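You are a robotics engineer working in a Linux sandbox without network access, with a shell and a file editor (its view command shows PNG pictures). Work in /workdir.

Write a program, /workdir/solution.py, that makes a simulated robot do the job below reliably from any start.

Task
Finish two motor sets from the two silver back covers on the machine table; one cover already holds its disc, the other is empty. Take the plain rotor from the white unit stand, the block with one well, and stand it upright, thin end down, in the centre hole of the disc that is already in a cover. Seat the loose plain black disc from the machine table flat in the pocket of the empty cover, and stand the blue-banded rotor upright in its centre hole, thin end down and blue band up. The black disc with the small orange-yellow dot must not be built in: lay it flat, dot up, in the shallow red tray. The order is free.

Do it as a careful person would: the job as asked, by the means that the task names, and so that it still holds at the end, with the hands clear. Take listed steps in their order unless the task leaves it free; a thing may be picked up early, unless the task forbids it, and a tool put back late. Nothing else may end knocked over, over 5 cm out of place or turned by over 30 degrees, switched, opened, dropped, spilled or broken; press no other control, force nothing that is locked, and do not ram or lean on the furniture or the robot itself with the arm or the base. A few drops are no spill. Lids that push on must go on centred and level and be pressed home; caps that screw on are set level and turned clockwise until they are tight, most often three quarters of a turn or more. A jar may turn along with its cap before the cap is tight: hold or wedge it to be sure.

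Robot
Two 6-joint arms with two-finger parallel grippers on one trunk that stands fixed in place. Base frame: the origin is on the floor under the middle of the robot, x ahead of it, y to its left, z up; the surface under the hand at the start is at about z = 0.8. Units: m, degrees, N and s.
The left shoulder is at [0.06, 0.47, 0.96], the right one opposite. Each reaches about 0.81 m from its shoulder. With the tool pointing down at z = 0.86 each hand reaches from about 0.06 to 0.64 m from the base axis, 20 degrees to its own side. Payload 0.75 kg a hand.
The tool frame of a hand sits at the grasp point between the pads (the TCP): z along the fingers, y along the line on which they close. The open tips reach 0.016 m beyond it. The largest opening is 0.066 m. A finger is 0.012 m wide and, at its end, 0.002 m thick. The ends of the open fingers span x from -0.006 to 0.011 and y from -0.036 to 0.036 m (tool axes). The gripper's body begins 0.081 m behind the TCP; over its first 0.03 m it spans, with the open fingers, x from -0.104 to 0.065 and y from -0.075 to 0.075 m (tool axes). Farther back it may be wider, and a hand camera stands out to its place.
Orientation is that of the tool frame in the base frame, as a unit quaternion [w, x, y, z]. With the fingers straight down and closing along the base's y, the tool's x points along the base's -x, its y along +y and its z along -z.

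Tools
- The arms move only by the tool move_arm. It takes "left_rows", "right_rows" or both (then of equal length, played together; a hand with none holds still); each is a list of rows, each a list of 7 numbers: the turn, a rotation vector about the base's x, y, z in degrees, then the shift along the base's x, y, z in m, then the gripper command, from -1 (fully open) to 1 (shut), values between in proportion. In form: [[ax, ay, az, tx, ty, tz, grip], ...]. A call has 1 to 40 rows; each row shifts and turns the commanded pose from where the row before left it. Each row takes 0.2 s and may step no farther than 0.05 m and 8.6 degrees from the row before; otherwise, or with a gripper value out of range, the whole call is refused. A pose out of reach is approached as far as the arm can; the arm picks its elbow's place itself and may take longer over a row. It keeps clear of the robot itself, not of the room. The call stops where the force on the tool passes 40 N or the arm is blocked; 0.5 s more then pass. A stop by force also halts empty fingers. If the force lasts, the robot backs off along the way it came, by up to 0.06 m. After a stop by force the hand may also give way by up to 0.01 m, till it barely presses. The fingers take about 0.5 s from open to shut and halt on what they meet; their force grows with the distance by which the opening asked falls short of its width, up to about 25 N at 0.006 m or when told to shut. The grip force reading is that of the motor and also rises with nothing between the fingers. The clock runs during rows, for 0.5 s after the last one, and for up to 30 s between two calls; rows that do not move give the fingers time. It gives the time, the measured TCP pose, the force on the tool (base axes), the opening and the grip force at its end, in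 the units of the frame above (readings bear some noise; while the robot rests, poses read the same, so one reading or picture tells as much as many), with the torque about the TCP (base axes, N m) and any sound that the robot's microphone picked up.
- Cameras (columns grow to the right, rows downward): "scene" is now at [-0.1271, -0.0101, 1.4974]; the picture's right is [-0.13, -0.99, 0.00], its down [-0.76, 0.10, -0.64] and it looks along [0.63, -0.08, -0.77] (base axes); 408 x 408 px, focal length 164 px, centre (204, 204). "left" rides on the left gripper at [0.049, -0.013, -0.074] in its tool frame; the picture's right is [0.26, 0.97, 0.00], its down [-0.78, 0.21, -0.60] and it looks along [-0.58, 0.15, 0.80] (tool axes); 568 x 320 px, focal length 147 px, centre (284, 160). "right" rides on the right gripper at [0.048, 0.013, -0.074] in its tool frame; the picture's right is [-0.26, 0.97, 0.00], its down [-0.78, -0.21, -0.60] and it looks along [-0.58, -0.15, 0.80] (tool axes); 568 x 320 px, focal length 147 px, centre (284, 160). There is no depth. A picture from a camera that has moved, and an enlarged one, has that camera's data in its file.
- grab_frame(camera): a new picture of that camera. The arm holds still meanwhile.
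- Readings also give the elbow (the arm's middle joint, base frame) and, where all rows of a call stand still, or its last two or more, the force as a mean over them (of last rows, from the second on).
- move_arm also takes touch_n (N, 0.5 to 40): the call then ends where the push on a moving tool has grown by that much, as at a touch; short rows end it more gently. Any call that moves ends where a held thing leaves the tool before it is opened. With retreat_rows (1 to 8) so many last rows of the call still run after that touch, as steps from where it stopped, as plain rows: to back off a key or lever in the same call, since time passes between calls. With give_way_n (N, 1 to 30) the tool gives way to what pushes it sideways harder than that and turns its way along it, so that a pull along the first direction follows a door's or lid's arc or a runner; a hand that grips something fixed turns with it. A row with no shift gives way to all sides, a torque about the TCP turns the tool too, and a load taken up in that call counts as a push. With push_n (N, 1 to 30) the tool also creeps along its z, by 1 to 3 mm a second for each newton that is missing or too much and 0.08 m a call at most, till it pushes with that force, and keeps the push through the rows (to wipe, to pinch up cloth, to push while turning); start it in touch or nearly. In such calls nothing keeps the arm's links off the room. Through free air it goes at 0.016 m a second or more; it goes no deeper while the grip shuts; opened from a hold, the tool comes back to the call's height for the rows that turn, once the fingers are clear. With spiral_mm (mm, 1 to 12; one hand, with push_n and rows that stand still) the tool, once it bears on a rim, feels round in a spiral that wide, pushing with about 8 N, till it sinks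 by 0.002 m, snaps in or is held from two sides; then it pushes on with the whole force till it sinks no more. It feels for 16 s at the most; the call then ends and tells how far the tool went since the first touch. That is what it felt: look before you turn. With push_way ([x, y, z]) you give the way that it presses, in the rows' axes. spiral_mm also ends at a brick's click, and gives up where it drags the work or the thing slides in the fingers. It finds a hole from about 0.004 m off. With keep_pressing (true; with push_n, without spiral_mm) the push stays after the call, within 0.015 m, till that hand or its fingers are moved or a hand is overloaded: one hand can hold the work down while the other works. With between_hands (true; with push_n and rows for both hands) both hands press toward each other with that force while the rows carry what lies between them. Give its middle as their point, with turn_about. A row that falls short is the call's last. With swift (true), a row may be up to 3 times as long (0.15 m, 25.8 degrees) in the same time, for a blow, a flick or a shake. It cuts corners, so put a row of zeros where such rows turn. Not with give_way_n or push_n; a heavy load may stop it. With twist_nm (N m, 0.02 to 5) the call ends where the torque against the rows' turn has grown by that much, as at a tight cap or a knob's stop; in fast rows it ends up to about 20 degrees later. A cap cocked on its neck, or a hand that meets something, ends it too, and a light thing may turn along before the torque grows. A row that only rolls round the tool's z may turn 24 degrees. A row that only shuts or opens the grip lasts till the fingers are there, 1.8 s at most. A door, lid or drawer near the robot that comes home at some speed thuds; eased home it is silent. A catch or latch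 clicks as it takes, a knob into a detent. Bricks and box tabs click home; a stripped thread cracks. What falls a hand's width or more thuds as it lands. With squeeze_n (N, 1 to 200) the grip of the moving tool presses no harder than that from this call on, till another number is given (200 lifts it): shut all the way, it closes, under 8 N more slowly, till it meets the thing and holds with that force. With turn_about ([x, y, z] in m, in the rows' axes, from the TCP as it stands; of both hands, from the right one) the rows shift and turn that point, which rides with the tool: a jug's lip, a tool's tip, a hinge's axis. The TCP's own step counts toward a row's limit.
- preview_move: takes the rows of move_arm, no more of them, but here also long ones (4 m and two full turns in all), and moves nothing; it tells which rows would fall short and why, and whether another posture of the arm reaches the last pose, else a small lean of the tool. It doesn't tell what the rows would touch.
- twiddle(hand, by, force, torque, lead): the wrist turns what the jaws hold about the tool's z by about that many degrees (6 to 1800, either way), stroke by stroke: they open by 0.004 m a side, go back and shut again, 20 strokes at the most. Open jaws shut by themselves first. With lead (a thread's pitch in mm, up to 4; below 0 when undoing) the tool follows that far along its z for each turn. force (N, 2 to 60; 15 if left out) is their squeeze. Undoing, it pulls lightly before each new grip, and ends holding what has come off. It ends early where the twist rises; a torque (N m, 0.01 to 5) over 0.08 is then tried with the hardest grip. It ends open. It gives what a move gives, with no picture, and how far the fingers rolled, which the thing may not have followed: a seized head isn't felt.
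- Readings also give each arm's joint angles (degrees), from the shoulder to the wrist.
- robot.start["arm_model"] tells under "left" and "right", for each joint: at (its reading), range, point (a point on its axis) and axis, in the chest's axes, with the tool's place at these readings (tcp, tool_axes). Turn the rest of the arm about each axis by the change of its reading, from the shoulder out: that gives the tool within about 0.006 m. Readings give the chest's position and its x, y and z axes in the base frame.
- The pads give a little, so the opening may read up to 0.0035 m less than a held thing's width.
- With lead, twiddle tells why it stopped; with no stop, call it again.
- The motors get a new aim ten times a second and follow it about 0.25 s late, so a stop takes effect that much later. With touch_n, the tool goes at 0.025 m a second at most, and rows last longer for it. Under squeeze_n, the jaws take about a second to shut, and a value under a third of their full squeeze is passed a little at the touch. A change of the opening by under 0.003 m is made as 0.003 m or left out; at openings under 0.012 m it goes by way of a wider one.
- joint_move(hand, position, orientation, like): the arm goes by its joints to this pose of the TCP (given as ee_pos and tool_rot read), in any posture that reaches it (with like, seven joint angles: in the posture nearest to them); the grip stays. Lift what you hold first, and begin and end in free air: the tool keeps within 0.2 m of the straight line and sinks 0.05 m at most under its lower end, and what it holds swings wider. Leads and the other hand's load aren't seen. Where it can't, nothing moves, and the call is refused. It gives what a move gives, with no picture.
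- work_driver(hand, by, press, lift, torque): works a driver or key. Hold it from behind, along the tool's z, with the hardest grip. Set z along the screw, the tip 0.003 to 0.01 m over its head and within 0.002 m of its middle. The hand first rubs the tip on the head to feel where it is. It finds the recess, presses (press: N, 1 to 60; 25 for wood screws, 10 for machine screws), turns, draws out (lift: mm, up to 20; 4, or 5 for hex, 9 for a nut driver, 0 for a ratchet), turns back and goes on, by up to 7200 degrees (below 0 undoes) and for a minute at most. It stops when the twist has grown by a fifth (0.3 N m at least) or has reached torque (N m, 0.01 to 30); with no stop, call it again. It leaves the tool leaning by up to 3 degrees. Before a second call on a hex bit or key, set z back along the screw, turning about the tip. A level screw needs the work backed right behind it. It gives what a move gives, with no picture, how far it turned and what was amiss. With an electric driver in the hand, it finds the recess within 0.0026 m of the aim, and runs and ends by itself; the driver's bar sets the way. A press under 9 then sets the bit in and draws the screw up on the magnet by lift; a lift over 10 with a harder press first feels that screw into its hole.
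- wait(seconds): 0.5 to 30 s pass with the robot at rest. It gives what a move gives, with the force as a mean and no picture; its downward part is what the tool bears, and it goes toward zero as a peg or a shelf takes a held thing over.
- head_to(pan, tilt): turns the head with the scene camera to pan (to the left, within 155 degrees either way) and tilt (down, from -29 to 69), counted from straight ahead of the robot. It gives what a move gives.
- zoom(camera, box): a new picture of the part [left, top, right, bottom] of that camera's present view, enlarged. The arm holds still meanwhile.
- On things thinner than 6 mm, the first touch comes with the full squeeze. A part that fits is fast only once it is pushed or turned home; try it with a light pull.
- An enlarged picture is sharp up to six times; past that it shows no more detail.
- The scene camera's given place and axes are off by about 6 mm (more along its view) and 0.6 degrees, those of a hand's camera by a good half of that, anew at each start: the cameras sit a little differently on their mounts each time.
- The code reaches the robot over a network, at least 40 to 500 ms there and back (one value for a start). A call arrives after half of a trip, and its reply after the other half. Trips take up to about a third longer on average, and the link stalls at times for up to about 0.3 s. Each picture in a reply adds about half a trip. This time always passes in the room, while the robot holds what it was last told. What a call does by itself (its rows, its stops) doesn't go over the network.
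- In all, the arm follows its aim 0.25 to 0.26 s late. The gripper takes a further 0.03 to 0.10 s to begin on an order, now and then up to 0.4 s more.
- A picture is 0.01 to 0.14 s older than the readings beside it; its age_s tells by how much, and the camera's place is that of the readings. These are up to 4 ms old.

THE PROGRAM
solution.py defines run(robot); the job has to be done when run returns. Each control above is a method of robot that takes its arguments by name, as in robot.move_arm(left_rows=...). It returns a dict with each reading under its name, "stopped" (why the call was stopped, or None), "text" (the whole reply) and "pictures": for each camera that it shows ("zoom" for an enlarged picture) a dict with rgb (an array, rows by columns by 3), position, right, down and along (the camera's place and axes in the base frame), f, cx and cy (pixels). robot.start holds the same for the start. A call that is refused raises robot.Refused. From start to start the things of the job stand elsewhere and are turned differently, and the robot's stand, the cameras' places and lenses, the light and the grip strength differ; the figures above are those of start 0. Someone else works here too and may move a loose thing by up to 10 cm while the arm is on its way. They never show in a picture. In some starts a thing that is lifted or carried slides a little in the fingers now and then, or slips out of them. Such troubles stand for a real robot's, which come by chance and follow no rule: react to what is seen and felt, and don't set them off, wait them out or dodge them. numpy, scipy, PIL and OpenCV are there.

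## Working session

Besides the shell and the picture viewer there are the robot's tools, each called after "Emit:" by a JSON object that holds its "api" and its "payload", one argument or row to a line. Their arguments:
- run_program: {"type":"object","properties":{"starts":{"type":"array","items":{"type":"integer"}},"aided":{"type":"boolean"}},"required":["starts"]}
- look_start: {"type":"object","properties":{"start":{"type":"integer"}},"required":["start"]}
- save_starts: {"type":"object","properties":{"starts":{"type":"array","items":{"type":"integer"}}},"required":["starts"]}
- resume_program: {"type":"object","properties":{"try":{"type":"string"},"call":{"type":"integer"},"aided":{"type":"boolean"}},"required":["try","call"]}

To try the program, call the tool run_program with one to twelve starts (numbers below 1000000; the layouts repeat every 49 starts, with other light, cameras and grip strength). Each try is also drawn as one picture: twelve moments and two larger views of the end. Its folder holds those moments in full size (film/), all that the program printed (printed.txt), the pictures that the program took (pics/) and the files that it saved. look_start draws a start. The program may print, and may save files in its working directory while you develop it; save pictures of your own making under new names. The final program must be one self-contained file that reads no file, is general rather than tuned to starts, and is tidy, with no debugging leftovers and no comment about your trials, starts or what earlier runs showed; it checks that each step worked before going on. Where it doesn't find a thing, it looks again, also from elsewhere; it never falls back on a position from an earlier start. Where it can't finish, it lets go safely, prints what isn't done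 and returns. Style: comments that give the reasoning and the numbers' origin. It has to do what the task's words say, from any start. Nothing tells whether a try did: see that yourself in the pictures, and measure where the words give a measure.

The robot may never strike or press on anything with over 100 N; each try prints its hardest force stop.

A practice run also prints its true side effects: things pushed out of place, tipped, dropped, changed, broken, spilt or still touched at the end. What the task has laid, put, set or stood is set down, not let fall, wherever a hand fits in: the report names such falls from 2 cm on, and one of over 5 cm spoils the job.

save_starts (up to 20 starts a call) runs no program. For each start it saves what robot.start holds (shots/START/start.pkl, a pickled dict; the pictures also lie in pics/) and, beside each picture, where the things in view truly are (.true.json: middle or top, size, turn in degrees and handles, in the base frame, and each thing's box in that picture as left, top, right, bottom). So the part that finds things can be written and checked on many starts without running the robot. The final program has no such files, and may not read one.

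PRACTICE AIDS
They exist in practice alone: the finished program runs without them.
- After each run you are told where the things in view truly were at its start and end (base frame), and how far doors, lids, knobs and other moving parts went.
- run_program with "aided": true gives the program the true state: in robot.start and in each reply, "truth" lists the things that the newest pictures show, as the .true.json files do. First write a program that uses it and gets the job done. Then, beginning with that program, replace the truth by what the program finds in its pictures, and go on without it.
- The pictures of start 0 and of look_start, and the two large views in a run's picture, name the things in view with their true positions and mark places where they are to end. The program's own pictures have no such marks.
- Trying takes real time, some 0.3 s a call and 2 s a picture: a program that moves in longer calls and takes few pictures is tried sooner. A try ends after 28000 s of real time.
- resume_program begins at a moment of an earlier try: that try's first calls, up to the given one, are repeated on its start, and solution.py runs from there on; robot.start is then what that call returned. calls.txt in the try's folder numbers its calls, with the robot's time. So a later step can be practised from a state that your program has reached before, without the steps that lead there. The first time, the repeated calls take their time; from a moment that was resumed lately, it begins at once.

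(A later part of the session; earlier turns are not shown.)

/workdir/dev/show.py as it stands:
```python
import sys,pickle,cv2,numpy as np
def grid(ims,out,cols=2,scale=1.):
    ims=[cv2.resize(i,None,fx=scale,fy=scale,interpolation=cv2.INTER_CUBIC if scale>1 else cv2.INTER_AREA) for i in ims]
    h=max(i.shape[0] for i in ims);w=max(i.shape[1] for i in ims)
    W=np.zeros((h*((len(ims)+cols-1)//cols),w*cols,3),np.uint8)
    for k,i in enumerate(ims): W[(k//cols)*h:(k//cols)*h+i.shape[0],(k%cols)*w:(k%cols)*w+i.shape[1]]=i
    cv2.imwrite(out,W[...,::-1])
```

View /tmp/a.png

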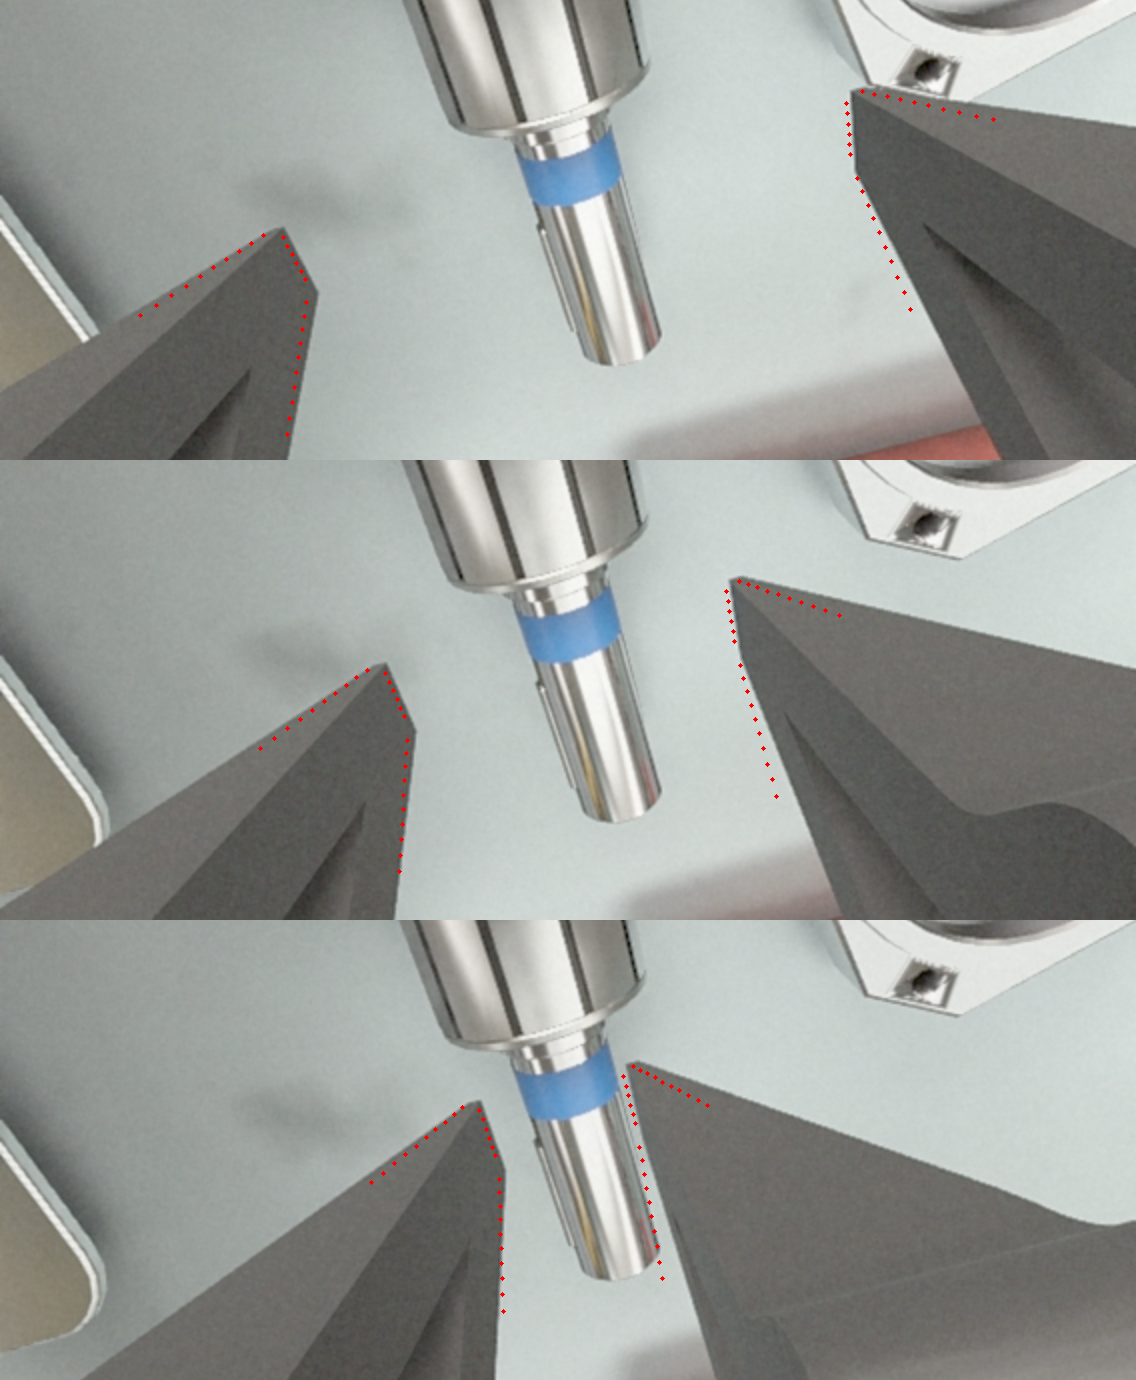

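```bash
cd /workdir; ls; ls dev dev/parts runs; wc dev/parts/*; cat dev/parts/10_geometry.py dev/parts/20_pictures.py
```

```text
dev
lay.py
pics
runs
shots
solution.py
start0
dev:
__pycache__
base.py
cal.py
fing.py
m1.py
m2.py
m3.py
mont.py
parts
plot.py
pnp.py
show.py
vis0.py

dev/parts:
10_geometry.py
20_pictures.py
30_shapes.py
40_belief.py

runs:
003_start0
004_start1
005_start20
005_start6
006_start6
007_start5
008_start3
008_start5
  143   641  4992 dev/parts/10_geometry.py
  109   823  6089 dev/parts/20_pictures.py
  174   982  7110 dev/parts/30_shapes.py
  145   937  7412 dev/parts/40_belief.py
  571  3383 25603 total
import itertools

import cv2
import numpy as np
from scipy.spatial.transform import Rotation

MM = 0.001
DEG = np.pi / 180
UP = np.array([0.0, 0.0, 1.0])
TABLE_Z = 0.8           # as the task gives it; the filter refines it


class Trouble(Exception):
    """A step did not come out as it should; the text says what was seen."""


# ---------------------------------------------------------------- geometry

def rot(vector):
    """Rotation matrix of a rotation vector."""
    return cv2.Rodrigues(np.asarray(vector, float))[0]


def rotvec(matrix):
    """Rotation vector of a rotation matrix (the direct form is exact for small turns)."""
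    cos = (np.trace(matrix) - 1) / 2
    if cos < -0.9:
        return Rotation.from_matrix(matrix).as_rotvec()
    skew = (matrix - matrix.T)[[2, 0, 1], [1, 2, 0]] / 2
    sin = np.linalg.norm(skew)
    return skew * (np.arctan2(sin, cos) / sin if sin > 1e-9 else 1.0)


def unit(v):
    return np.asarray(v, float) / np.linalg.norm(v, axis=-1, keepdims=True)


def frame(place=(0, 0, 0), axes=None):
    pose = np.eye(4)
    pose[:3, 3] = place
    if axes is not None:
        pose[:3, :3] = axes
    return pose


def inverse(pose):
    return frame(-pose[:3, :3].T @ pose[:3, 3], pose[:3, :3].T)


def apply(pose, points):
    return np.asarray(points) @ pose[:3, :3].T + pose[:3, 3]


def nudged(pose, twist):
    """The pose shifted by twist[:3] and turned about its own origin by twist[3:]."""
    return frame(pose[:3, 3] + twist[:3], rot(twist[3:]) @ pose[:3, :3])


def shifted(pose, shift):
    return frame(pose[:3, 3] + shift, pose[:3, :3])


def twist_between(start, end):
    return np.r_[end[:3, 3] - start[:3, 3], rotvec(end[:3, :3] @ start[:3, :3].T)]


def attitude(heading, lean):
    """Tool axes with the fingers leaning from straight down toward a heading, the jaws level.

    With a positive lean the hand's camera is on the low side and looks under what is held.
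    """
    return rot(heading * UP) @ rot([0, -lean, 0]) @ np.diag([-1.0, 1.0, -1.0])


def bearing(v):
    return np.arctan2(v[1], v[0])


def tilt_of(pose):
    return np.arccos(np.clip(pose[2, 2], -1, 1))


def circle(count):
    """Level unit vectors all round."""
    angles = np.arange(count) * 2 * np.pi / count
    return np.stack([np.cos(angles), np.sin(angles), 0 * angles], 1)


class Chain:
    """One arm's kinematics in the base frame, from the model that the robot reports."""

    JOINTS = [0, 1, 3, 4, 5, 6]     # the third of the seven readings is a fixed joint

    def __init__(self, start, side):
        model = start["arm_model"][side]
        chest = np.array(start["chest position"])
        self.at = np.radians(model["at"])[self.JOINTS]
        self.points = np.array(model["point"])[self.JOINTS] + chest
        self.axes = unit(np.array(model["axis"])[self.JOINTS])
        left, _, right = np.linalg.svd(np.array(model["tool_axes"]).T)
        self.tool = frame(np.array(model["tcp"]) + chest, left @ right)
        self.shoulder = self.points[1]
        self.range = np.radians(model["range"])[self.JOINTS]
        # Plans keep off the joint stops, off the stretched elbow (straight at 11 degrees) and
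        # off the straight wrist, where the robot's own solver would flip the forearm.
        self.roomy = self.range + np.array([4, -4]) * DEG
        self.roomy[2, 0] = 24 * DEG
        self.roomy[3] = -140 * DEG, 140 * DEG
        self.roomy[4, 0] = 16 * DEG

    def forward(self, joints):
        """Tool pose, and the place and direction of each joint's axis."""
        turn, shift = np.eye(3), np.zeros(3)
        points, axes = np.empty((6, 3)), np.empty((6, 3))
        for i in range(6):
            points[i], axes[i] = turn @ self.points[i] + shift, turn @ self.axes[i]
            turn = turn @ rot(self.axes[i] * (joints[i] - self.at[i]))
            shift = points[i] - turn @ self.points[i]
        return frame(shift, turn) @ self.tool, points, axes

    def pose(self, joints):
        return self.forward(joints)[0]

    def jacobian(self, joints):
        pose, points, axes = self.forward(joints)
        return pose, np.vstack([np.cross(axes, pose[:3, 3] - points).T, axes.T])

    def solve(self, goal, seed, limits):
        """Joint angles near the seed that reach the goal, and how far they miss it (m)."""
        weight = np.array([1, 1, 1, 0.2, 0.2, 0.2])     # 0.2 m from the wrist to the TCP
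        joints, last = np.clip(seed, *limits.T), np.inf
        for count in range(40):
            pose, jacobian = self.jacobian(joints)
            error = twist_between(pose, goal) * weight
            miss = np.linalg.norm(error)
            if miss < 2e-5 or (count > 8 and miss > 0.97 * last):
                break
            last, jacobian = miss, jacobian * weight[:, None]
            step = np.linalg.solve(jacobian.T @ jacobian + 2e-5 * np.eye(6), jacobian.T @ error)
            joints = np.clip(joints + step / max(1, np.abs(step).max() / 0.5), *limits.T)
        return joints, miss


# ---------------------------------------------------------------- pictures

# What an edge of an outline looks like. The first three have a sign: the named quantity grows
# along the edge's normal. Polished steel mirrors its surroundings, so its edges have none.
BRIGHTER, BLUER, REDDER, ANY_EDGE = range(4)


def sample(image, pixels):
    """Bilinear samples at an (n, m, 2) array of pixels."""
    pixels = pixels.astype(np.float32)
    return cv2.remap(image, pixels[..., 0], pixels[..., 1], cv2.INTER_LINEAR)


class View:
    """A picture with its camera's data; for a hand's camera also the arm's state."""

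    def __init__(self, picture, camera):
        self.rgb, self.f, self.camera = picture["rgb"], picture["f"], camera
        self.centre = np.array([picture["cx"], picture["cy"]]) - 0.5    # as an array index
        self.size = np.array(self.rgb.shape[1::-1])
        left, _, right = np.linalg.svd(np.stack([picture[k] for k in ("right", "down", "along")], 1))
        self.read_pose = frame(picture["position"], left @ right)
        self.joints = self.opening = None
        self.hidden = np.zeros(self.rgb.shape[:2], np.uint8)    # where the fingers are
        self._gradients, self._fields = {}, {}

    def project(self, points):
        return self.centre + self.f * points[..., :2] / np.maximum(points[..., 2:], 1e-3)

    def pixel_rates(self, points, origin):
        """How the pixels of points move with a twist of their body about origin: (n, 2, 6)."""
        rates = np.zeros((len(points), 2, 3))
        rates[:, 0, 0] = rates[:, 1, 1] = 1
        rates[:, :, 2] = -points[:, :2] / points[:, 2:]
        rates *= (self.f / points[:, 2])[:, None, None]
        return np.concatenate([rates, np.cross((points - origin)[:, None], rates)], 2)

    def shows(self, pixels, border=3):
        inside = ((pixels > border) & (pixels < self.size - 1 - border)).all(-1)
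        u, v = np.clip(np.rint(pixels), 0, self.size - 1).astype(int).T
        return inside & (self.hidden[v, u] == 0)

    def gradients(self, blur):
        """Gradients (along u, along v) of brightness, blueness and redness.

        The picture is scaled to a fixed level first, so that thresholds hold in any light.
        """
        if blur not in self._gradients:
            rgb = self.rgb.astype(np.float32)
            rgb *= 150 / max(np.percentile(rgb[::4, ::4].mean(2), 80), 60)
            red, green, blue = cv2.split(cv2.GaussianBlur(rgb, (0, 0), blur))
            layers = cv2.merge([(red + green + blue) / 3, blue - red, red - green])
            self._gradients[blur] = [cv2.Sobel(layers, cv2.CV_32F, *way, scale=blur / 8)
                                     for way in ((1, 0), (0, 1))]
        return self._gradients[blur]

    def field(self, look, blur):
        """Edge directions as two layers, of length near 1 on clear edges and near 0 on grain."""
        if (look, blur) not in self._fields:
            du, dv = self.gradients(blur)
            if look == ANY_EDGE:    # the doubled angle takes the sign away
                size = (du ** 2 + dv ** 2).sum(2) + 3.0 ** 2
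                layers = (du ** 2 - dv ** 2).sum(2) / size, 2 * (du * dv).sum(2) / size
            else:
                du, dv = du[..., look], dv[..., look]
                size = np.sqrt(du ** 2 + dv ** 2 + 5.0 ** 2)
                layers = du / size, dv / size
            self._fields[look, blur] = layers
        return self._fields[look, blur]

    def score_shifts(self, pixels, normals, looks, reach, blur, stride):
        """How well an outline lies on edges (1: all of it) at each shift up to reach pixels."""
        steps = int(np.ceil(reach / stride))
        pad = steps * stride
        total = np.zeros((2 * steps + 1, 2 * steps + 1), np.float32)
        doubled = np.stack([normals[:, 0] ** 2 - normals[:, 1] ** 2, 2 * normals.prod(1)], 1)
        weights = np.where((looks == ANY_EDGE)[:, None], doubled, normals).astype(np.float32)
        centres = np.rint(pixels).astype(int)
        first = np.maximum(0, -((centres - pad) // stride))     # clip the window to the picture
        last = np.minimum(2 * steps, (self.size - 1 - centres + pad) // stride) + 1
        low, high = centres - pad + first * stride, centres - pad + (last - 1) * stride + 1
        for look, weight, a, b, c, d in zip(looks, weights, first, last, low, high):
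            for layer, factor in zip(self.field(look, blur), weight):
                total[a[1]:b[1], a[0]:b[0]] += factor * layer[c[1]:d[1]:stride, c[0]:d[0]:stride]
        offsets = np.arange(-pad, pad + 1, stride)
        return total / len(pixels), np.stack(np.meshgrid(offsets, offsets), -1)

    def find_edges(self, pixels, normals, looks, reach):
        """Distance along each normal to the best edge within reach, and whether there is one."""
        steps = np.arange(-reach, reach + 0.1, 0.5)
        line = pixels[:, None] + normals[:, None] * steps[:, None]
        du, dv = (sample(layers, line) for layers in self.gradients(1.0))
        nu, nv = normals[:, 0, None, None], normals[:, 1, None, None]
        across, along = du * nu + dv * nv, du * nv - dv * nu
        rows, layer, signless = np.arange(len(pixels)), np.minimum(looks, 2), looks == ANY_EDGE
        across, along = (np.where(signless[:, None], np.linalg.norm(g, axis=2), g[rows, :, layer])
                         for g in (across, along))
        middle = across[:, 1:-1]
        peak = ((middle >= across[:, :-2]) & (middle >= across[:, 2:]) & (middle > 3.5)
                & (np.abs(along[:, 1:-1]) < 0.4 * middle + 1))
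        # Reflections inside steel are often stronger than its outline, so strength counts
        # little there and nearness decides.
        merit = np.where(signless[:, None], np.minimum(middle, 10), np.minimum(middle, 30))
        best = (peak * merit / (1 + (steps[1:-1] / reach) ** 2)).argmax(1)
        a, b, c = (across[rows, best + k] for k in range(3))
        fraction = np.clip((a - c) / np.minimum(2 * (a - 2 * b + c), -1e-6), -0.5, 0.5)
        return steps[best + 1] + 0.5 * fraction, peak[rows, best]
```

```bash
cd /workdir; cat dev/parts/30_shapes.py dev/parts/40_belief.py; cat dev/fing.py; cat dev/base.py
```

```text
# ---------------------------------------------------------------- shapes
# The parts' sizes were measured on enlarged pictures. An outline is a table with one row per
# edge point: place (3), tangent (3), direction in which the look grows (3), look (1).

def edge_rows(points, tangents, outward, look):
    rows = np.empty((len(points), 10))
    rows[:, :3], rows[:, 3:6], rows[:, 6:9], rows[:, 9] = points, tangents, outward, look
    return rows


def ring(radius, height, count, look, sign=1):
    outward = circle(count)
    return edge_rows(radius * outward + height * UP, np.cross(UP, outward), sign * outward, look)


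def segment(start, end, count, outward, look):
    start, end = np.asarray(start, float), np.asarray(end, float)
    points = start + (np.arange(count)[:, None] + 0.5) / count * (end - start)
    return edge_rows(points, unit(end - start), outward, look)


def facing(rows, eye):
    """Which rows of an upright wall's edge lie on the side toward the eye."""
    return ((eye - rows[:, :3])[:, :2] * rows[:, 6:8]).sum(1) > 0


def wall_outline(rim, depth, eye):
    """Outline of an upright body from its top rim: the near side shows the foot instead."""
    rim = rim.copy()
    rim[facing(rim, eye), 2] -= depth
    return rim


def prism_rim(corners, height, spacing, look, sign=1):
    """Rim along the corners of a convex polygon, given counterclockwise."""
    corners = np.c_[corners, np.full(len(corners), height)]
    return np.vstack([segment(a, b, max(1, round(np.linalg.norm(b - a) / spacing)),
                              sign * unit(np.cross(b - a, UP)), look)
                      for a, b in zip(corners, np.roll(corners, -1, 0))])


def rectangle(half_x, half_y):
    return np.array([[half_x, half_y], [-half_x, half_y], [-half_x, -half_y], [half_x, -half_y]])


def behind(cylinders, points, eye):
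    """Which points are hidden from the eye by coaxial cylinders (bottom, top, radius)."""
    ray = eye - points + 1e-9
    a, b = (ray[:, :2] ** 2).sum(1), (ray[:, :2] * points[:, :2]).sum(1)
    hidden = np.zeros(len(points), bool)
    for bottom, top, radius in cylinders:
        slack = 0.2 * MM        # so that a body does not hide its own outline
        square = b ** 2 - a * ((points[:, :2] ** 2).sum(1) - (radius - slack) ** 2)
        root = np.sqrt(np.maximum(square, 0))
        ends = (np.array([[bottom + slack], [top - slack]]) - points[:, 2]) / ray[:, 2]
        enter = np.maximum(np.maximum((-b - root) / a, ends.min(0)), 0)
        hidden |= (square > 0) & (enter < np.minimum(np.minimum((root - b) / a, ends.max(0)), 1))
    return hidden


class Disc:
    """Black disc with a bright hub. Its origin is the middle of its top face."""

    RADIUS, THICKNESS, HUB = 29.5 * MM, 9 * MM, 9 * MM
    cylinders = [(-THICKNESS, 0, RADIUS)]

    @classmethod
    def outline(cls, eye):
        return np.vstack([wall_outline(ring(cls.RADIUS, 0, 64, BRIGHTER), cls.THICKNESS, eye),
                          ring(cls.HUB, 0, 32, BRIGHTER, -1)])


class SeatedDisc(Disc):
    """In a pocket the rim borders on a dark gap, which leaves the hub as the sure edge."""

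    @classmethod
    def outline(cls, eye):
        return ring(cls.HUB, 0, 64, BRIGHTER, -1)


class Cover:
    """Square cover with cut corners, a round boss and a pocket. Origin: the middle of its foot."""

    HALF, CORNER, PLATE, BOSS, TOP = 40 * MM, 29 * MM, 22 * MM, 37.5 * MM, 24 * MM
    FLOOR, POCKET, MOUTH = 13 * MM, 31.5 * MM, 33 * MM
    cylinders = []

    @classmethod
    def shell(cls, eye):
        """The edges that show with or without a disc."""
        pair = np.array([[cls.HALF, cls.CORNER], [cls.CORNER, cls.HALF]])
        corners = np.vstack([pair @ rot(k * np.pi / 2 * UP)[:2, :2].T for k in range(4)])
        rim = prism_rim(corners, cls.PLATE, 7 * MM, ANY_EDGE)
        return np.vstack([wall_outline(rim, cls.PLATE, eye), rim[facing(rim, eye)],
                          ring(cls.MOUTH, cls.TOP, 32, ANY_EDGE)])

    @classmethod
    def outline(cls, eye):
        """The bearing on the pocket's floor is matt: hole, light ring, dark seal, light ring."""
        rings = np.vstack([ring(radius * MM, cls.FLOOR, 24, BRIGHTER, sign)
                           for radius, sign in ((7.0, 1), (9.3, -1), (12.1, 1))])
        at_mouth = rings[:, :3] + (eye - rings[:, :3]) * (cls.TOP - cls.FLOOR) / (eye[2] - cls.FLOOR)
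        return np.vstack([cls.shell(eye), rings[np.hypot(*at_mouth[:, :2].T) < cls.POCKET]])


class FilledCover(Cover):
    outline = Cover.shell


class Rotor:
    """Stepped steel shaft. Origin: the middle of its thick body; z points from the thin end."""

    FOOT, RADIUS = -67 * MM, 20 * MM
    cylinders = (np.array([(0, 24, 6), (24, 30, 8.5), (30, 36, 12), (36, 98, 20), (98, 104, 11),
                           (104, 160, 9.5)]) * MM + [FOOT, FOOT, 0])

    @classmethod
    def outline(cls, eye):
        distance = np.hypot(eye[0], eye[1])
        toward = np.array([eye[0], eye[1], 0]) / distance
        rows = []
        for (bottom, top, radius), count in zip(cls.cylinders, (12, 2, 2, 18, 1, 12)):
            for side in (-1, 1):    # the two lines where the sight grazes this step
                outward = rot(side * np.arccos(min(radius / distance, 1)) * UP) @ toward
                rows.append(segment(radius * outward + (bottom + MM) * UP,
                                    radius * outward + (top - MM) * UP, count, outward, ANY_EDGE))
        # Rims: the chamfered foot, two steps, the body's ends and seam, the chamfered top.
        for height, radius, count in ((0, 5, 16), (24, 8.5, 12), (30, 12, 12), (36, 20, 32),
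                                      (67, 20, 24), (98, 20, 32), (160, 8.5, 12)):
            rows.append(ring(radius * MM, cls.FOOT + height * MM, count, ANY_EDGE))
        return np.vstack(rows)


class BlueRotor(Rotor):
    BAND = Rotor.FOOT + 108 * MM, Rotor.FOOT + 118.5 * MM

    @classmethod
    def outline(cls, eye):
        rows = [super().outline(eye)]
        for height, inward in zip(cls.BAND, (UP, -UP)):
            rows.append(ring(9.6 * MM, height, 24, BLUER))
            rows[-1][:, 6:9] = inward
        return np.vstack(rows)


class Stand:
    """White block with the well in its middle. Origin: the middle of its foot."""

    HALF, TOP = 55 * MM, 68 * MM
    WELL = 36 * MM      # the rotor's body rests on the top, so this much of it is in the well
    cylinders = []

    @classmethod
    def outline(cls, eye):
        rim = prism_rim(rectangle(cls.HALF, cls.HALF), cls.TOP, 7 * MM, BRIGHTER, -1)
        rim[:, 6:9] *= -1
        near = facing(rim, eye)
        rim[near, 2], rim[:, 9] = 0, ANY_EDGE
        return rim


class Tray:
    """Shallow red tray. Origin: the middle of its foot."""

    HALF, TOP, FLOOR, WALL = np.array([80, 75]) * MM, 30 * MM, 3 * MM, 4 * MM
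    cylinders = []

    @classmethod
    def outline(cls, eye):
        rows = wall_outline(prism_rim(rectangle(*cls.HALF), cls.TOP, 8 * MM, REDDER), cls.TOP, eye)
        rows[:, 6:9] *= -1
        return rows[(np.abs(rows[:, :2]) < cls.HALF - 10 * MM).any(1)]     # corners are round


# ---------------------------------------------------------------- what is known, and how well

class Belief:
    """A Kalman filter over named blocks of small corrections."""

    def __init__(self):
        self.mean, self.cov, self.blocks = np.zeros(0), np.zeros((0, 0)), {}

    def reset(self, key, sigma):
        """Make a block zero, with this spread and no tie to the others."""
        if key not in self.blocks:
            self.blocks[key] = np.arange(len(sigma)) + len(self.mean)
            self.mean, self.cov = np.pad(self.mean, (0, len(sigma))), np.pad(self.cov, (0, len(sigma)))
        self.fade(key, 0, sigma)

    def fade(self, key, keep, sigma):
        """Keep this share of a block; the rest becomes unknown again, with spread sigma."""
        index = self.blocks[key]
        self.mean[index] *= keep
        self.cov[index] *= keep
        self.cov[:, index] *= keep
        self.loosen(key, np.sqrt(1 - keep ** 2) * np.asarray(sigma))

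    def loosen(self, key, sigma):
        index = self.blocks[key]
        self.cov[index, index] += np.square(sigma)

    def __getitem__(self, key):
        return self.mean[self.blocks[key]]

    def linearise(self, pose_of, keys):
        """A pose that depends on these blocks, and the Jacobian of its twist."""
        pose, jacobian = pose_of(), np.zeros((6, len(self.mean)))
        for i in np.concatenate([self.blocks[key] for key in keys]):
            self.mean[i] += 1e-5
            jacobian[:, i] = twist_between(pose, pose_of()) / 1e-5
            self.mean[i] -= 1e-5
        return pose, jacobian

    def update(self, pose_of, keys, fit):
        """Take in a fitted outline. Iterated, because the arms' errors reach several degrees."""
        before = self.mean.copy()
        for _ in range(3):
            pose, jacobian = self.linearise(pose_of, keys)
            rows = fit.rows @ jacobian
            news = fit.values - fit.rows @ twist_between(fit.pose, pose) + rows @ (self.mean - before)
            gain = np.linalg.solve(rows @ self.cov @ rows.T + np.eye(len(rows)), rows @ self.cov).T
            self.mean = before + gain @ news
        keep = np.eye(len(self.mean)) - gain @ rows
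        self.cov = keep @ self.cov @ keep.T + gain @ gain.T


class Fit:
    """An outline laid on a picture's edges, starting from a pose in the camera's frame.

    outline_at(pose) gives the rows that show; prior and spread are the expected pose and the
    covariance of its twist. Afterwards rows @ twist = values is what the edges say, in units
    of their own uncertainty, and support is the share of the outline that lies on an edge.
    """

    EDGE_NOISE = 0.8    # px; more than the grain gives, as neighbouring errors go together

    def __init__(self, view, outline_at, pose, prior, spread):
        self.support, self.count, self.pose = 0.0, 0, pose
        weight = np.linalg.inv(spread + 1e-12 * np.eye(6))
        for reach in (5, 3.5, 2.5, 2, 2):
            points, pixels, normals, looks = in_picture(view, outline_at(self.pose), self.pose)
            if len(points) < 12:
                return
            offset, found = view.find_edges(pixels, normals, looks, reach)
            rates = np.einsum("nk,nkj->nj", normals, view.pixel_rates(points, self.pose[:3, 3]))
            away, step = twist_between(prior, self.pose), np.zeros(6)
            for _ in range(4):      # Cauchy weights leave out edges that belong to other things
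                trust = found / (1 + ((offset - rates @ step) / (0.3 * reach)) ** 2)
                weighted = rates.T * trust / self.EDGE_NOISE ** 2
                step = np.linalg.solve(weighted @ rates + weight, weighted @ offset - weight @ away)
            self.pose, offset = nudged(self.pose, step), offset - rates @ step
        on_edge = found & (np.abs(offset) < 1.0 + 0.15 * MM * view.f / self.pose[2, 3])
        self.support, self.count = on_edge.mean(), int(on_edge.sum())
        away = twist_between(prior, self.pose)
        self.surprise = np.sqrt(away @ weight @ away)
        # Errors that all points share: the model's own (0.1 mm, 0.3 degrees, 0.3 % in size,
        # which reads as distance), the picture's centre and the blur's bias (0.25 px each).
        shared = np.c_[rates * np.repeat([0.1 * MM, 0.3 * DEG], 3), rates[:, :3] @ self.pose[:3, 3] * 0.003,
                       0.25 * normals, np.where(looks == ANY_EDGE, 0, 0.25)]
        noise = np.diag(self.EDGE_NOISE ** 2 / np.maximum(trust, 1e-6)) + shared @ shared.T
        white = np.linalg.solve(np.linalg.cholesky(noise), np.c_[rates, offset])
        basis, self.rows = np.linalg.qr(white[:, :6])
        self.values = basis.T @ white[:, 6]


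def in_picture(view, rows, pose):
    """Camera points, pixels, pixel normals and looks of those rows that the picture shows."""
    points = apply(pose, rows[:, :3])
    pixels = view.project(points)
    along, outward = (view.project(points + 1e-4 * rows[:, k:k + 3] @ pose[:3, :3].T) - pixels
                      for k in (3, 6))
    normals = unit(along[:, ::-1] * [1, -1] + 1e-12)
    normals *= np.where((normals * outward).sum(1) < 0, -1, 1)[:, None]
    shown = view.shows(pixels) & (points[:, 2] > 0.02)
    return points[shown], pixels[shown], normals[shown], rows[shown, 9].astype(int)


def search(view, outline_at, pose, spread, tries=80):
    """Where the outline lies best, as (score, pose) with the best first.

    All shifts in the picture that the spread allows are scored; what the spread leaves open
    besides (distance, tilt) is drawn at random, as often as it changes the outline's shape.
    """
    points = in_picture(view, outline_at(pose), pose)[0]
    if len(points) < 12:
        return []
    rates = view.pixel_rates(points, pose[:3, 3])
    mean_rate = rates.mean(0)
    shift_cov = mean_rate @ spread @ mean_rate.T + np.eye(2)
    by_shift = spread @ mean_rate.T @ np.linalg.inv(shift_cov)
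    rest = spread - by_shift @ mean_rate @ spread
    values, vectors = np.linalg.eigh(rest)
    root = vectors * np.sqrt(np.maximum(values, 0))
    change = np.sqrt(((rates @ root) ** 2).sum() / len(points))     # px
    blur = 2.0 if view.f / pose[2, 3] > 2000 else 1.2               # finer than 0.5 mm a pixel?
    reach = min(3.5 * np.sqrt(np.linalg.eigvalsh(shift_cov)[1]) + 2, 160)
    draws = np.random.default_rng(0).normal(size=(int(np.clip(4 * change ** 2, 1, tries)), 6))
    draws[0] = 0
    found = []
    for draw in draws:
        guess = nudged(pose, root @ draw)
        _, pixels, normals, looks = in_picture(view, outline_at(guess), guess)
        if len(pixels) < 0.6 * len(points):
            continue
        scores, shifts = view.score_shifts(pixels, normals, looks, reach, blur, round(blur))
        scores -= 0.004 * ((shifts @ np.linalg.inv(shift_cov)) * shifts).sum(-1)    # prefer the near
        best = np.unravel_index(scores.argmax(), scores.shape)
        found.append((scores[best], nudged(guess, by_shift @ shifts[best])))
    return sorted(found, key=lambda entry: -entry[0])


def best_fit(view, outline_at, pose, spread):
    """The best supported fit among the search's best guesses, or None."""
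    fits = [Fit(view, outline_at, guess, pose, spread)
            for _, guess in search(view, outline_at, pose, spread)[:6]]
    fits = [fit for fit in fits if fit.count >= 12]
    return max(fits, key=lambda fit: fit.support - 0.004 * fit.surprise ** 2, default=None)


import glob,pickle,numpy as np
exec(''.join(open(f).read() for f in sorted(glob.glob('parts/[1-4]*.py'))))
from scipy.optimize import least_squares
from show import grid
np.set_printoptions(suppress=True,linewidth=200,precision=2)
def tool(r,s):
    q=r[s+'_tool_rot'];return frame(r[s+'_ee_pos'],Rotation.from_quat([*q[1:],q[0]]).as_matrix())
DD=pickle.load(open('../runs/006_start6/data.pkl','rb'));D=DD['data'];S=DD['start']
mount=inverse(tool(S,'right'))@View(S['pictures']['right'],'right').read_pose
print(mount[:3,3]*1e3)
# lines: (start,end) in mm, y measured outward from the pad
def lines(x):
    return [((x[0],x[1],15.),(x[2],x[3],-5.),(1,0,0)),      # camera side edge
            ((x[4],0+x[5],x[6]),(x[7],x[5],x[8]),(0,0,1)),      # tip edge
            ((x[9],x[10],14.),(x[11],x[12],-6.),(-1,0,0))]   # far edge
def outl(x,w,sides=(1,-1)):
    rows=[]
    for s in sides:
        for k,(a,b,o) in enumerate(lines(x)):
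            a,b=[np.array([p[0],s*(p[1]+w*500),p[2]])*MM for p in (a,b)]
            o=np.array(o,float)
            if k==1:o=np.array([0,-s*.5,1.])
            if k==2:o=np.array([-1,-s*.5,0.])
            rows.append(segment(a,b,10 if k!=1 else 6,o,BRIGHTER))
    return np.vstack(rows)
x=np.array([5.8,1,9.5,8,5,0,15.5,-2.5,15.5,-3.4,0,-8.8,0.])
views=[(View(D[k]['zs'][0],'right'),D[k]['w']) for k in ('grip-1','grip-0.2','grip0.5')]
T=inverse(mount);tw=np.zeros(6);ims=[]
for v,w in views:
    im=(255*(v.rgb/255.)**.55).astype(np.uint8);im=cv2.resize(im,None,fx=2,fy=2)
    for p in in_picture(v,outl(x,w),T)[1]: cv2.circle(im,tuple((p*2+.5).astype(int).tolist()),2,(255,0,0),-1)
    ims.append(im[100:560])
grid(ims,'/tmp/a.png',1)
import numpy as np, pickle
from scipy.spatial.transform import Rotation as Rot
def rv(v): return Rot.from_rotvec(v).as_matrix()
def logR(R): return Rot.from_matrix(R).as_rotvec()
def qmat(q): return Rot.from_quat([q[1],q[2],q[3],q[0]]).as_matrix()
def unit(v): v=np.asarray(v,float); return v/np.linalg.norm(v)
DOWN=np.diag([-1.,1.,-1.])
def attitude(yaw,lean,roll=0):
    "tool leaning by lean toward heading yaw (deg)"
    return rv([0,0,np.radians(yaw)])@rv([0,-np.radians(lean),0])@DOWN@rv([0,0,np.radians(roll)])
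class Kin:
    J=[0,1,3,4,5,6]
    def __init__(s,start,side):
        m=start['arm_model'][side]
        c=np.array(start['chest position'])
        s.q0=np.radians(m['at'])[s.J]; s.rng=np.radians(m['range'])[s.J]
        s.pt=np.array(m['point'])[s.J]+c; s.ax=np.array([unit(m['axis'][j]) for j in s.J])
        s.p0=np.array(m['tcp'])+c
        u,_,vt=np.linalg.svd(np.array(m['tool_axes']).T); s.R0=u@vt
    def fk(s,q,jac=False):
        R=np.eye(3);t=np.zeros(3);A=[];P=[]
        for i in range(6):
            A.append(R@s.ax[i]);P.append(R@s.pt[i]+t)
            r=rv(s.ax[i]*(q[i]-s.q0[i])); t=R@(s.pt[i]-r@s.pt[i])+t; R=R@r
        p=R@s.p0+t
        if jac:
            A=np.array(A);P=np.array(P)
            return p,R@s.R0,np.vstack([np.cross(A,p-P).T,A.T]),P
        return p,R@s.R0
    def ik(s,p,R,q):
        q=np.array(q,float)
        for it in range(60):
            p1,R1,J,_=s.fk(q,True)
            e=np.r_[p-p1,0.2*logR(R@R1.T)]; J=J*np.array([1,1,1,.2,.2,.2])[:,None]
            if np.linalg.norm(e)<1e-4: break
            d=J.T@np.linalg.solve(J@J.T+1e-4*np.eye(6),e)
            d*=min(1,0.3/np.abs(d).max())
            q=np.clip(q+d,s.rng[:,0],s.rng[:,1])
        return q,np.linalg.norm(e)
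class Arm:
    def __init__(s,robot,side):
        s.robot=robot;s.side=side;s.grip=-1
        s.take(robot.start); s.cp,s.cR=s.p.copy(),s.R.copy()
    def take(s,r):
        s.r=r;s.p=np.array(r[s.side+'_ee_pos']);s.R=qmat(r[s.side+'_tool_rot']);s.q=np.radians(r[s.side+'_joint angles'])[Kin.J]
        s.w=r[s.side+'_gripper_width'];s.f=np.array(r[s.side+'_ft_force'])
    def go(s,p=None,R=None,step=0.03,astep=6,grip=None,still=0,**kw):
        p=s.cp if p is None else np.array(p,float); R=s.cR if R is None else R
        if grip is not None: s.grip=grip
        d=p-s.cp;w=np.degrees(logR(R@s.cR.T))
        n=max(1,int(np.ceil(max(np.linalg.norm(d)/step,np.linalg.norm(w)/astep))))
        rows=[[*map(float,w/n),*map(float,d/n),s.grip]]*n+[[0,0,0,0,0,0,s.grip]]*still
        for i in range(0,len(rows),40):
            r=s.robot.move_arm(**{s.side+'_rows':rows[i:i+40]},**kw)
            if r['stopped']: print('stopped',r['stopped']);break
        s.cp,s.cR=p,R;s.take(r)
        return r
    def show(s,tag=''):
        print(tag,'t',s.r['clock'],'p',s.p,'err mm',np.round((s.p-s.cp)*1000,1),'deg',np.round(np.degrees(logR(s.R@s.cR.T)),2),'F',s.f,'w',s.w,'q',np.round(np.degrees(s.q),1))
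def proj(p,X):
    d=np.array(X)-p['position']; z=d@p['along']
    return np.stack([p['cx']+p['f']*(d@p['right'])/z, p['cy']+p['f']*(d@p['down'])/z],-1)
def truth(r,name):
    return [t for t in r['truth'] if t['name']==name]
def zoom_at(robot,cam,pic,X,mag):
    h,w=pic['rgb'].shape[:2]
    u,v=proj(pic,X)
    if (np.array(X)-pic['position'])@pic['along']<0.02 or not(5<u<w-5 and 5<v<h-5): return None
    bw,bh=w/mag,h/mag
    l=np.clip(u-bw/2,0,w-bw);t=np.clip(v-bh/2,0,h-bh)
    return robot.zoom(camera=cam,box=[float(l),float(t),float(l+bw),float(t+bh)])['pictures']['zoom']
```

```bash
cd /workdir/dev; python3 fing.py; python3 - <<'E'
import pickle
DD=pickle.load(open('../runs/006_start6/data.pkl','rb'));D=DD['data']
for k,v in D.items(): print(k, v.keys(), [ (z['f'],z['cx'],z['cy']) if z else None for z in v['zs']], v['w'])
print(DD['start'].keys())
E
cat ../solution.py; cat ../runs/006_start6/calls.txt | head -20
```

```text
[ 48.87  12.95 -74.18]
import sys; sys.path.insert(0,'/workdir/dev')
from base import *
def run(robot):
    a=Arm(robot,'right');l=Arm(robot,'left');K=Kin(robot.start,'right')
    log=[]
    l.go([0.3,0.55,1.08],DOWN)
    a.go((0.42,-0.2,0.97),attitude(35,15),still=4)
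    q0,_=K.ik(a.cp,a.cR,a.q)
    for j,amp in enumerate([1,2.5,1.5,3,3,3]):
        for d in [1,.8,.6,.4,.2,0,-.2,-.4,-.6,-.8,-1,-.8,-.6,-.4,-.2,0,.2,.4,.6,.8,1,0]:
            qc=q0.copy();qc[j]+=np.radians(d*amp)
            a.go(*K.fk(qc),still=1)
            J=K.fk(a.q,True)[2]
            log.append((j,qc,a.q,K.ik(a.p,a.R,a.q)[0],J.T@np.r_[a.f,a.r['right_wrist_torque']]))
    pickle.dump(dict(log=log,start=robot.start),open('data.pkl','wb'))
1 1.8 s move_arm
2 4.5 s move_arm
3 4.6 s grab_frame
4 4.9 s zoom
5 5.0 s zoom
6 8.9 s move_arm
7 9.0 s grab_frame
8 9.1 s zoom
9 9.2 s zoom
10 12.3 s move_arm
11 12.4 s grab_frame
12 12.5 s zoom
13 12.6 s zoom
14 13.8 s move_arm
15 18.2 s move_arm
16 18.3 s grab_frame
17 18.3 s zoom
18 18.4 s zoom
19 22.4 s move_arm
20 22.5 s grab_frameTraceback (most recent call last):
  File "<stdin>", line 3, in <module>
KeyError: 'w'
```

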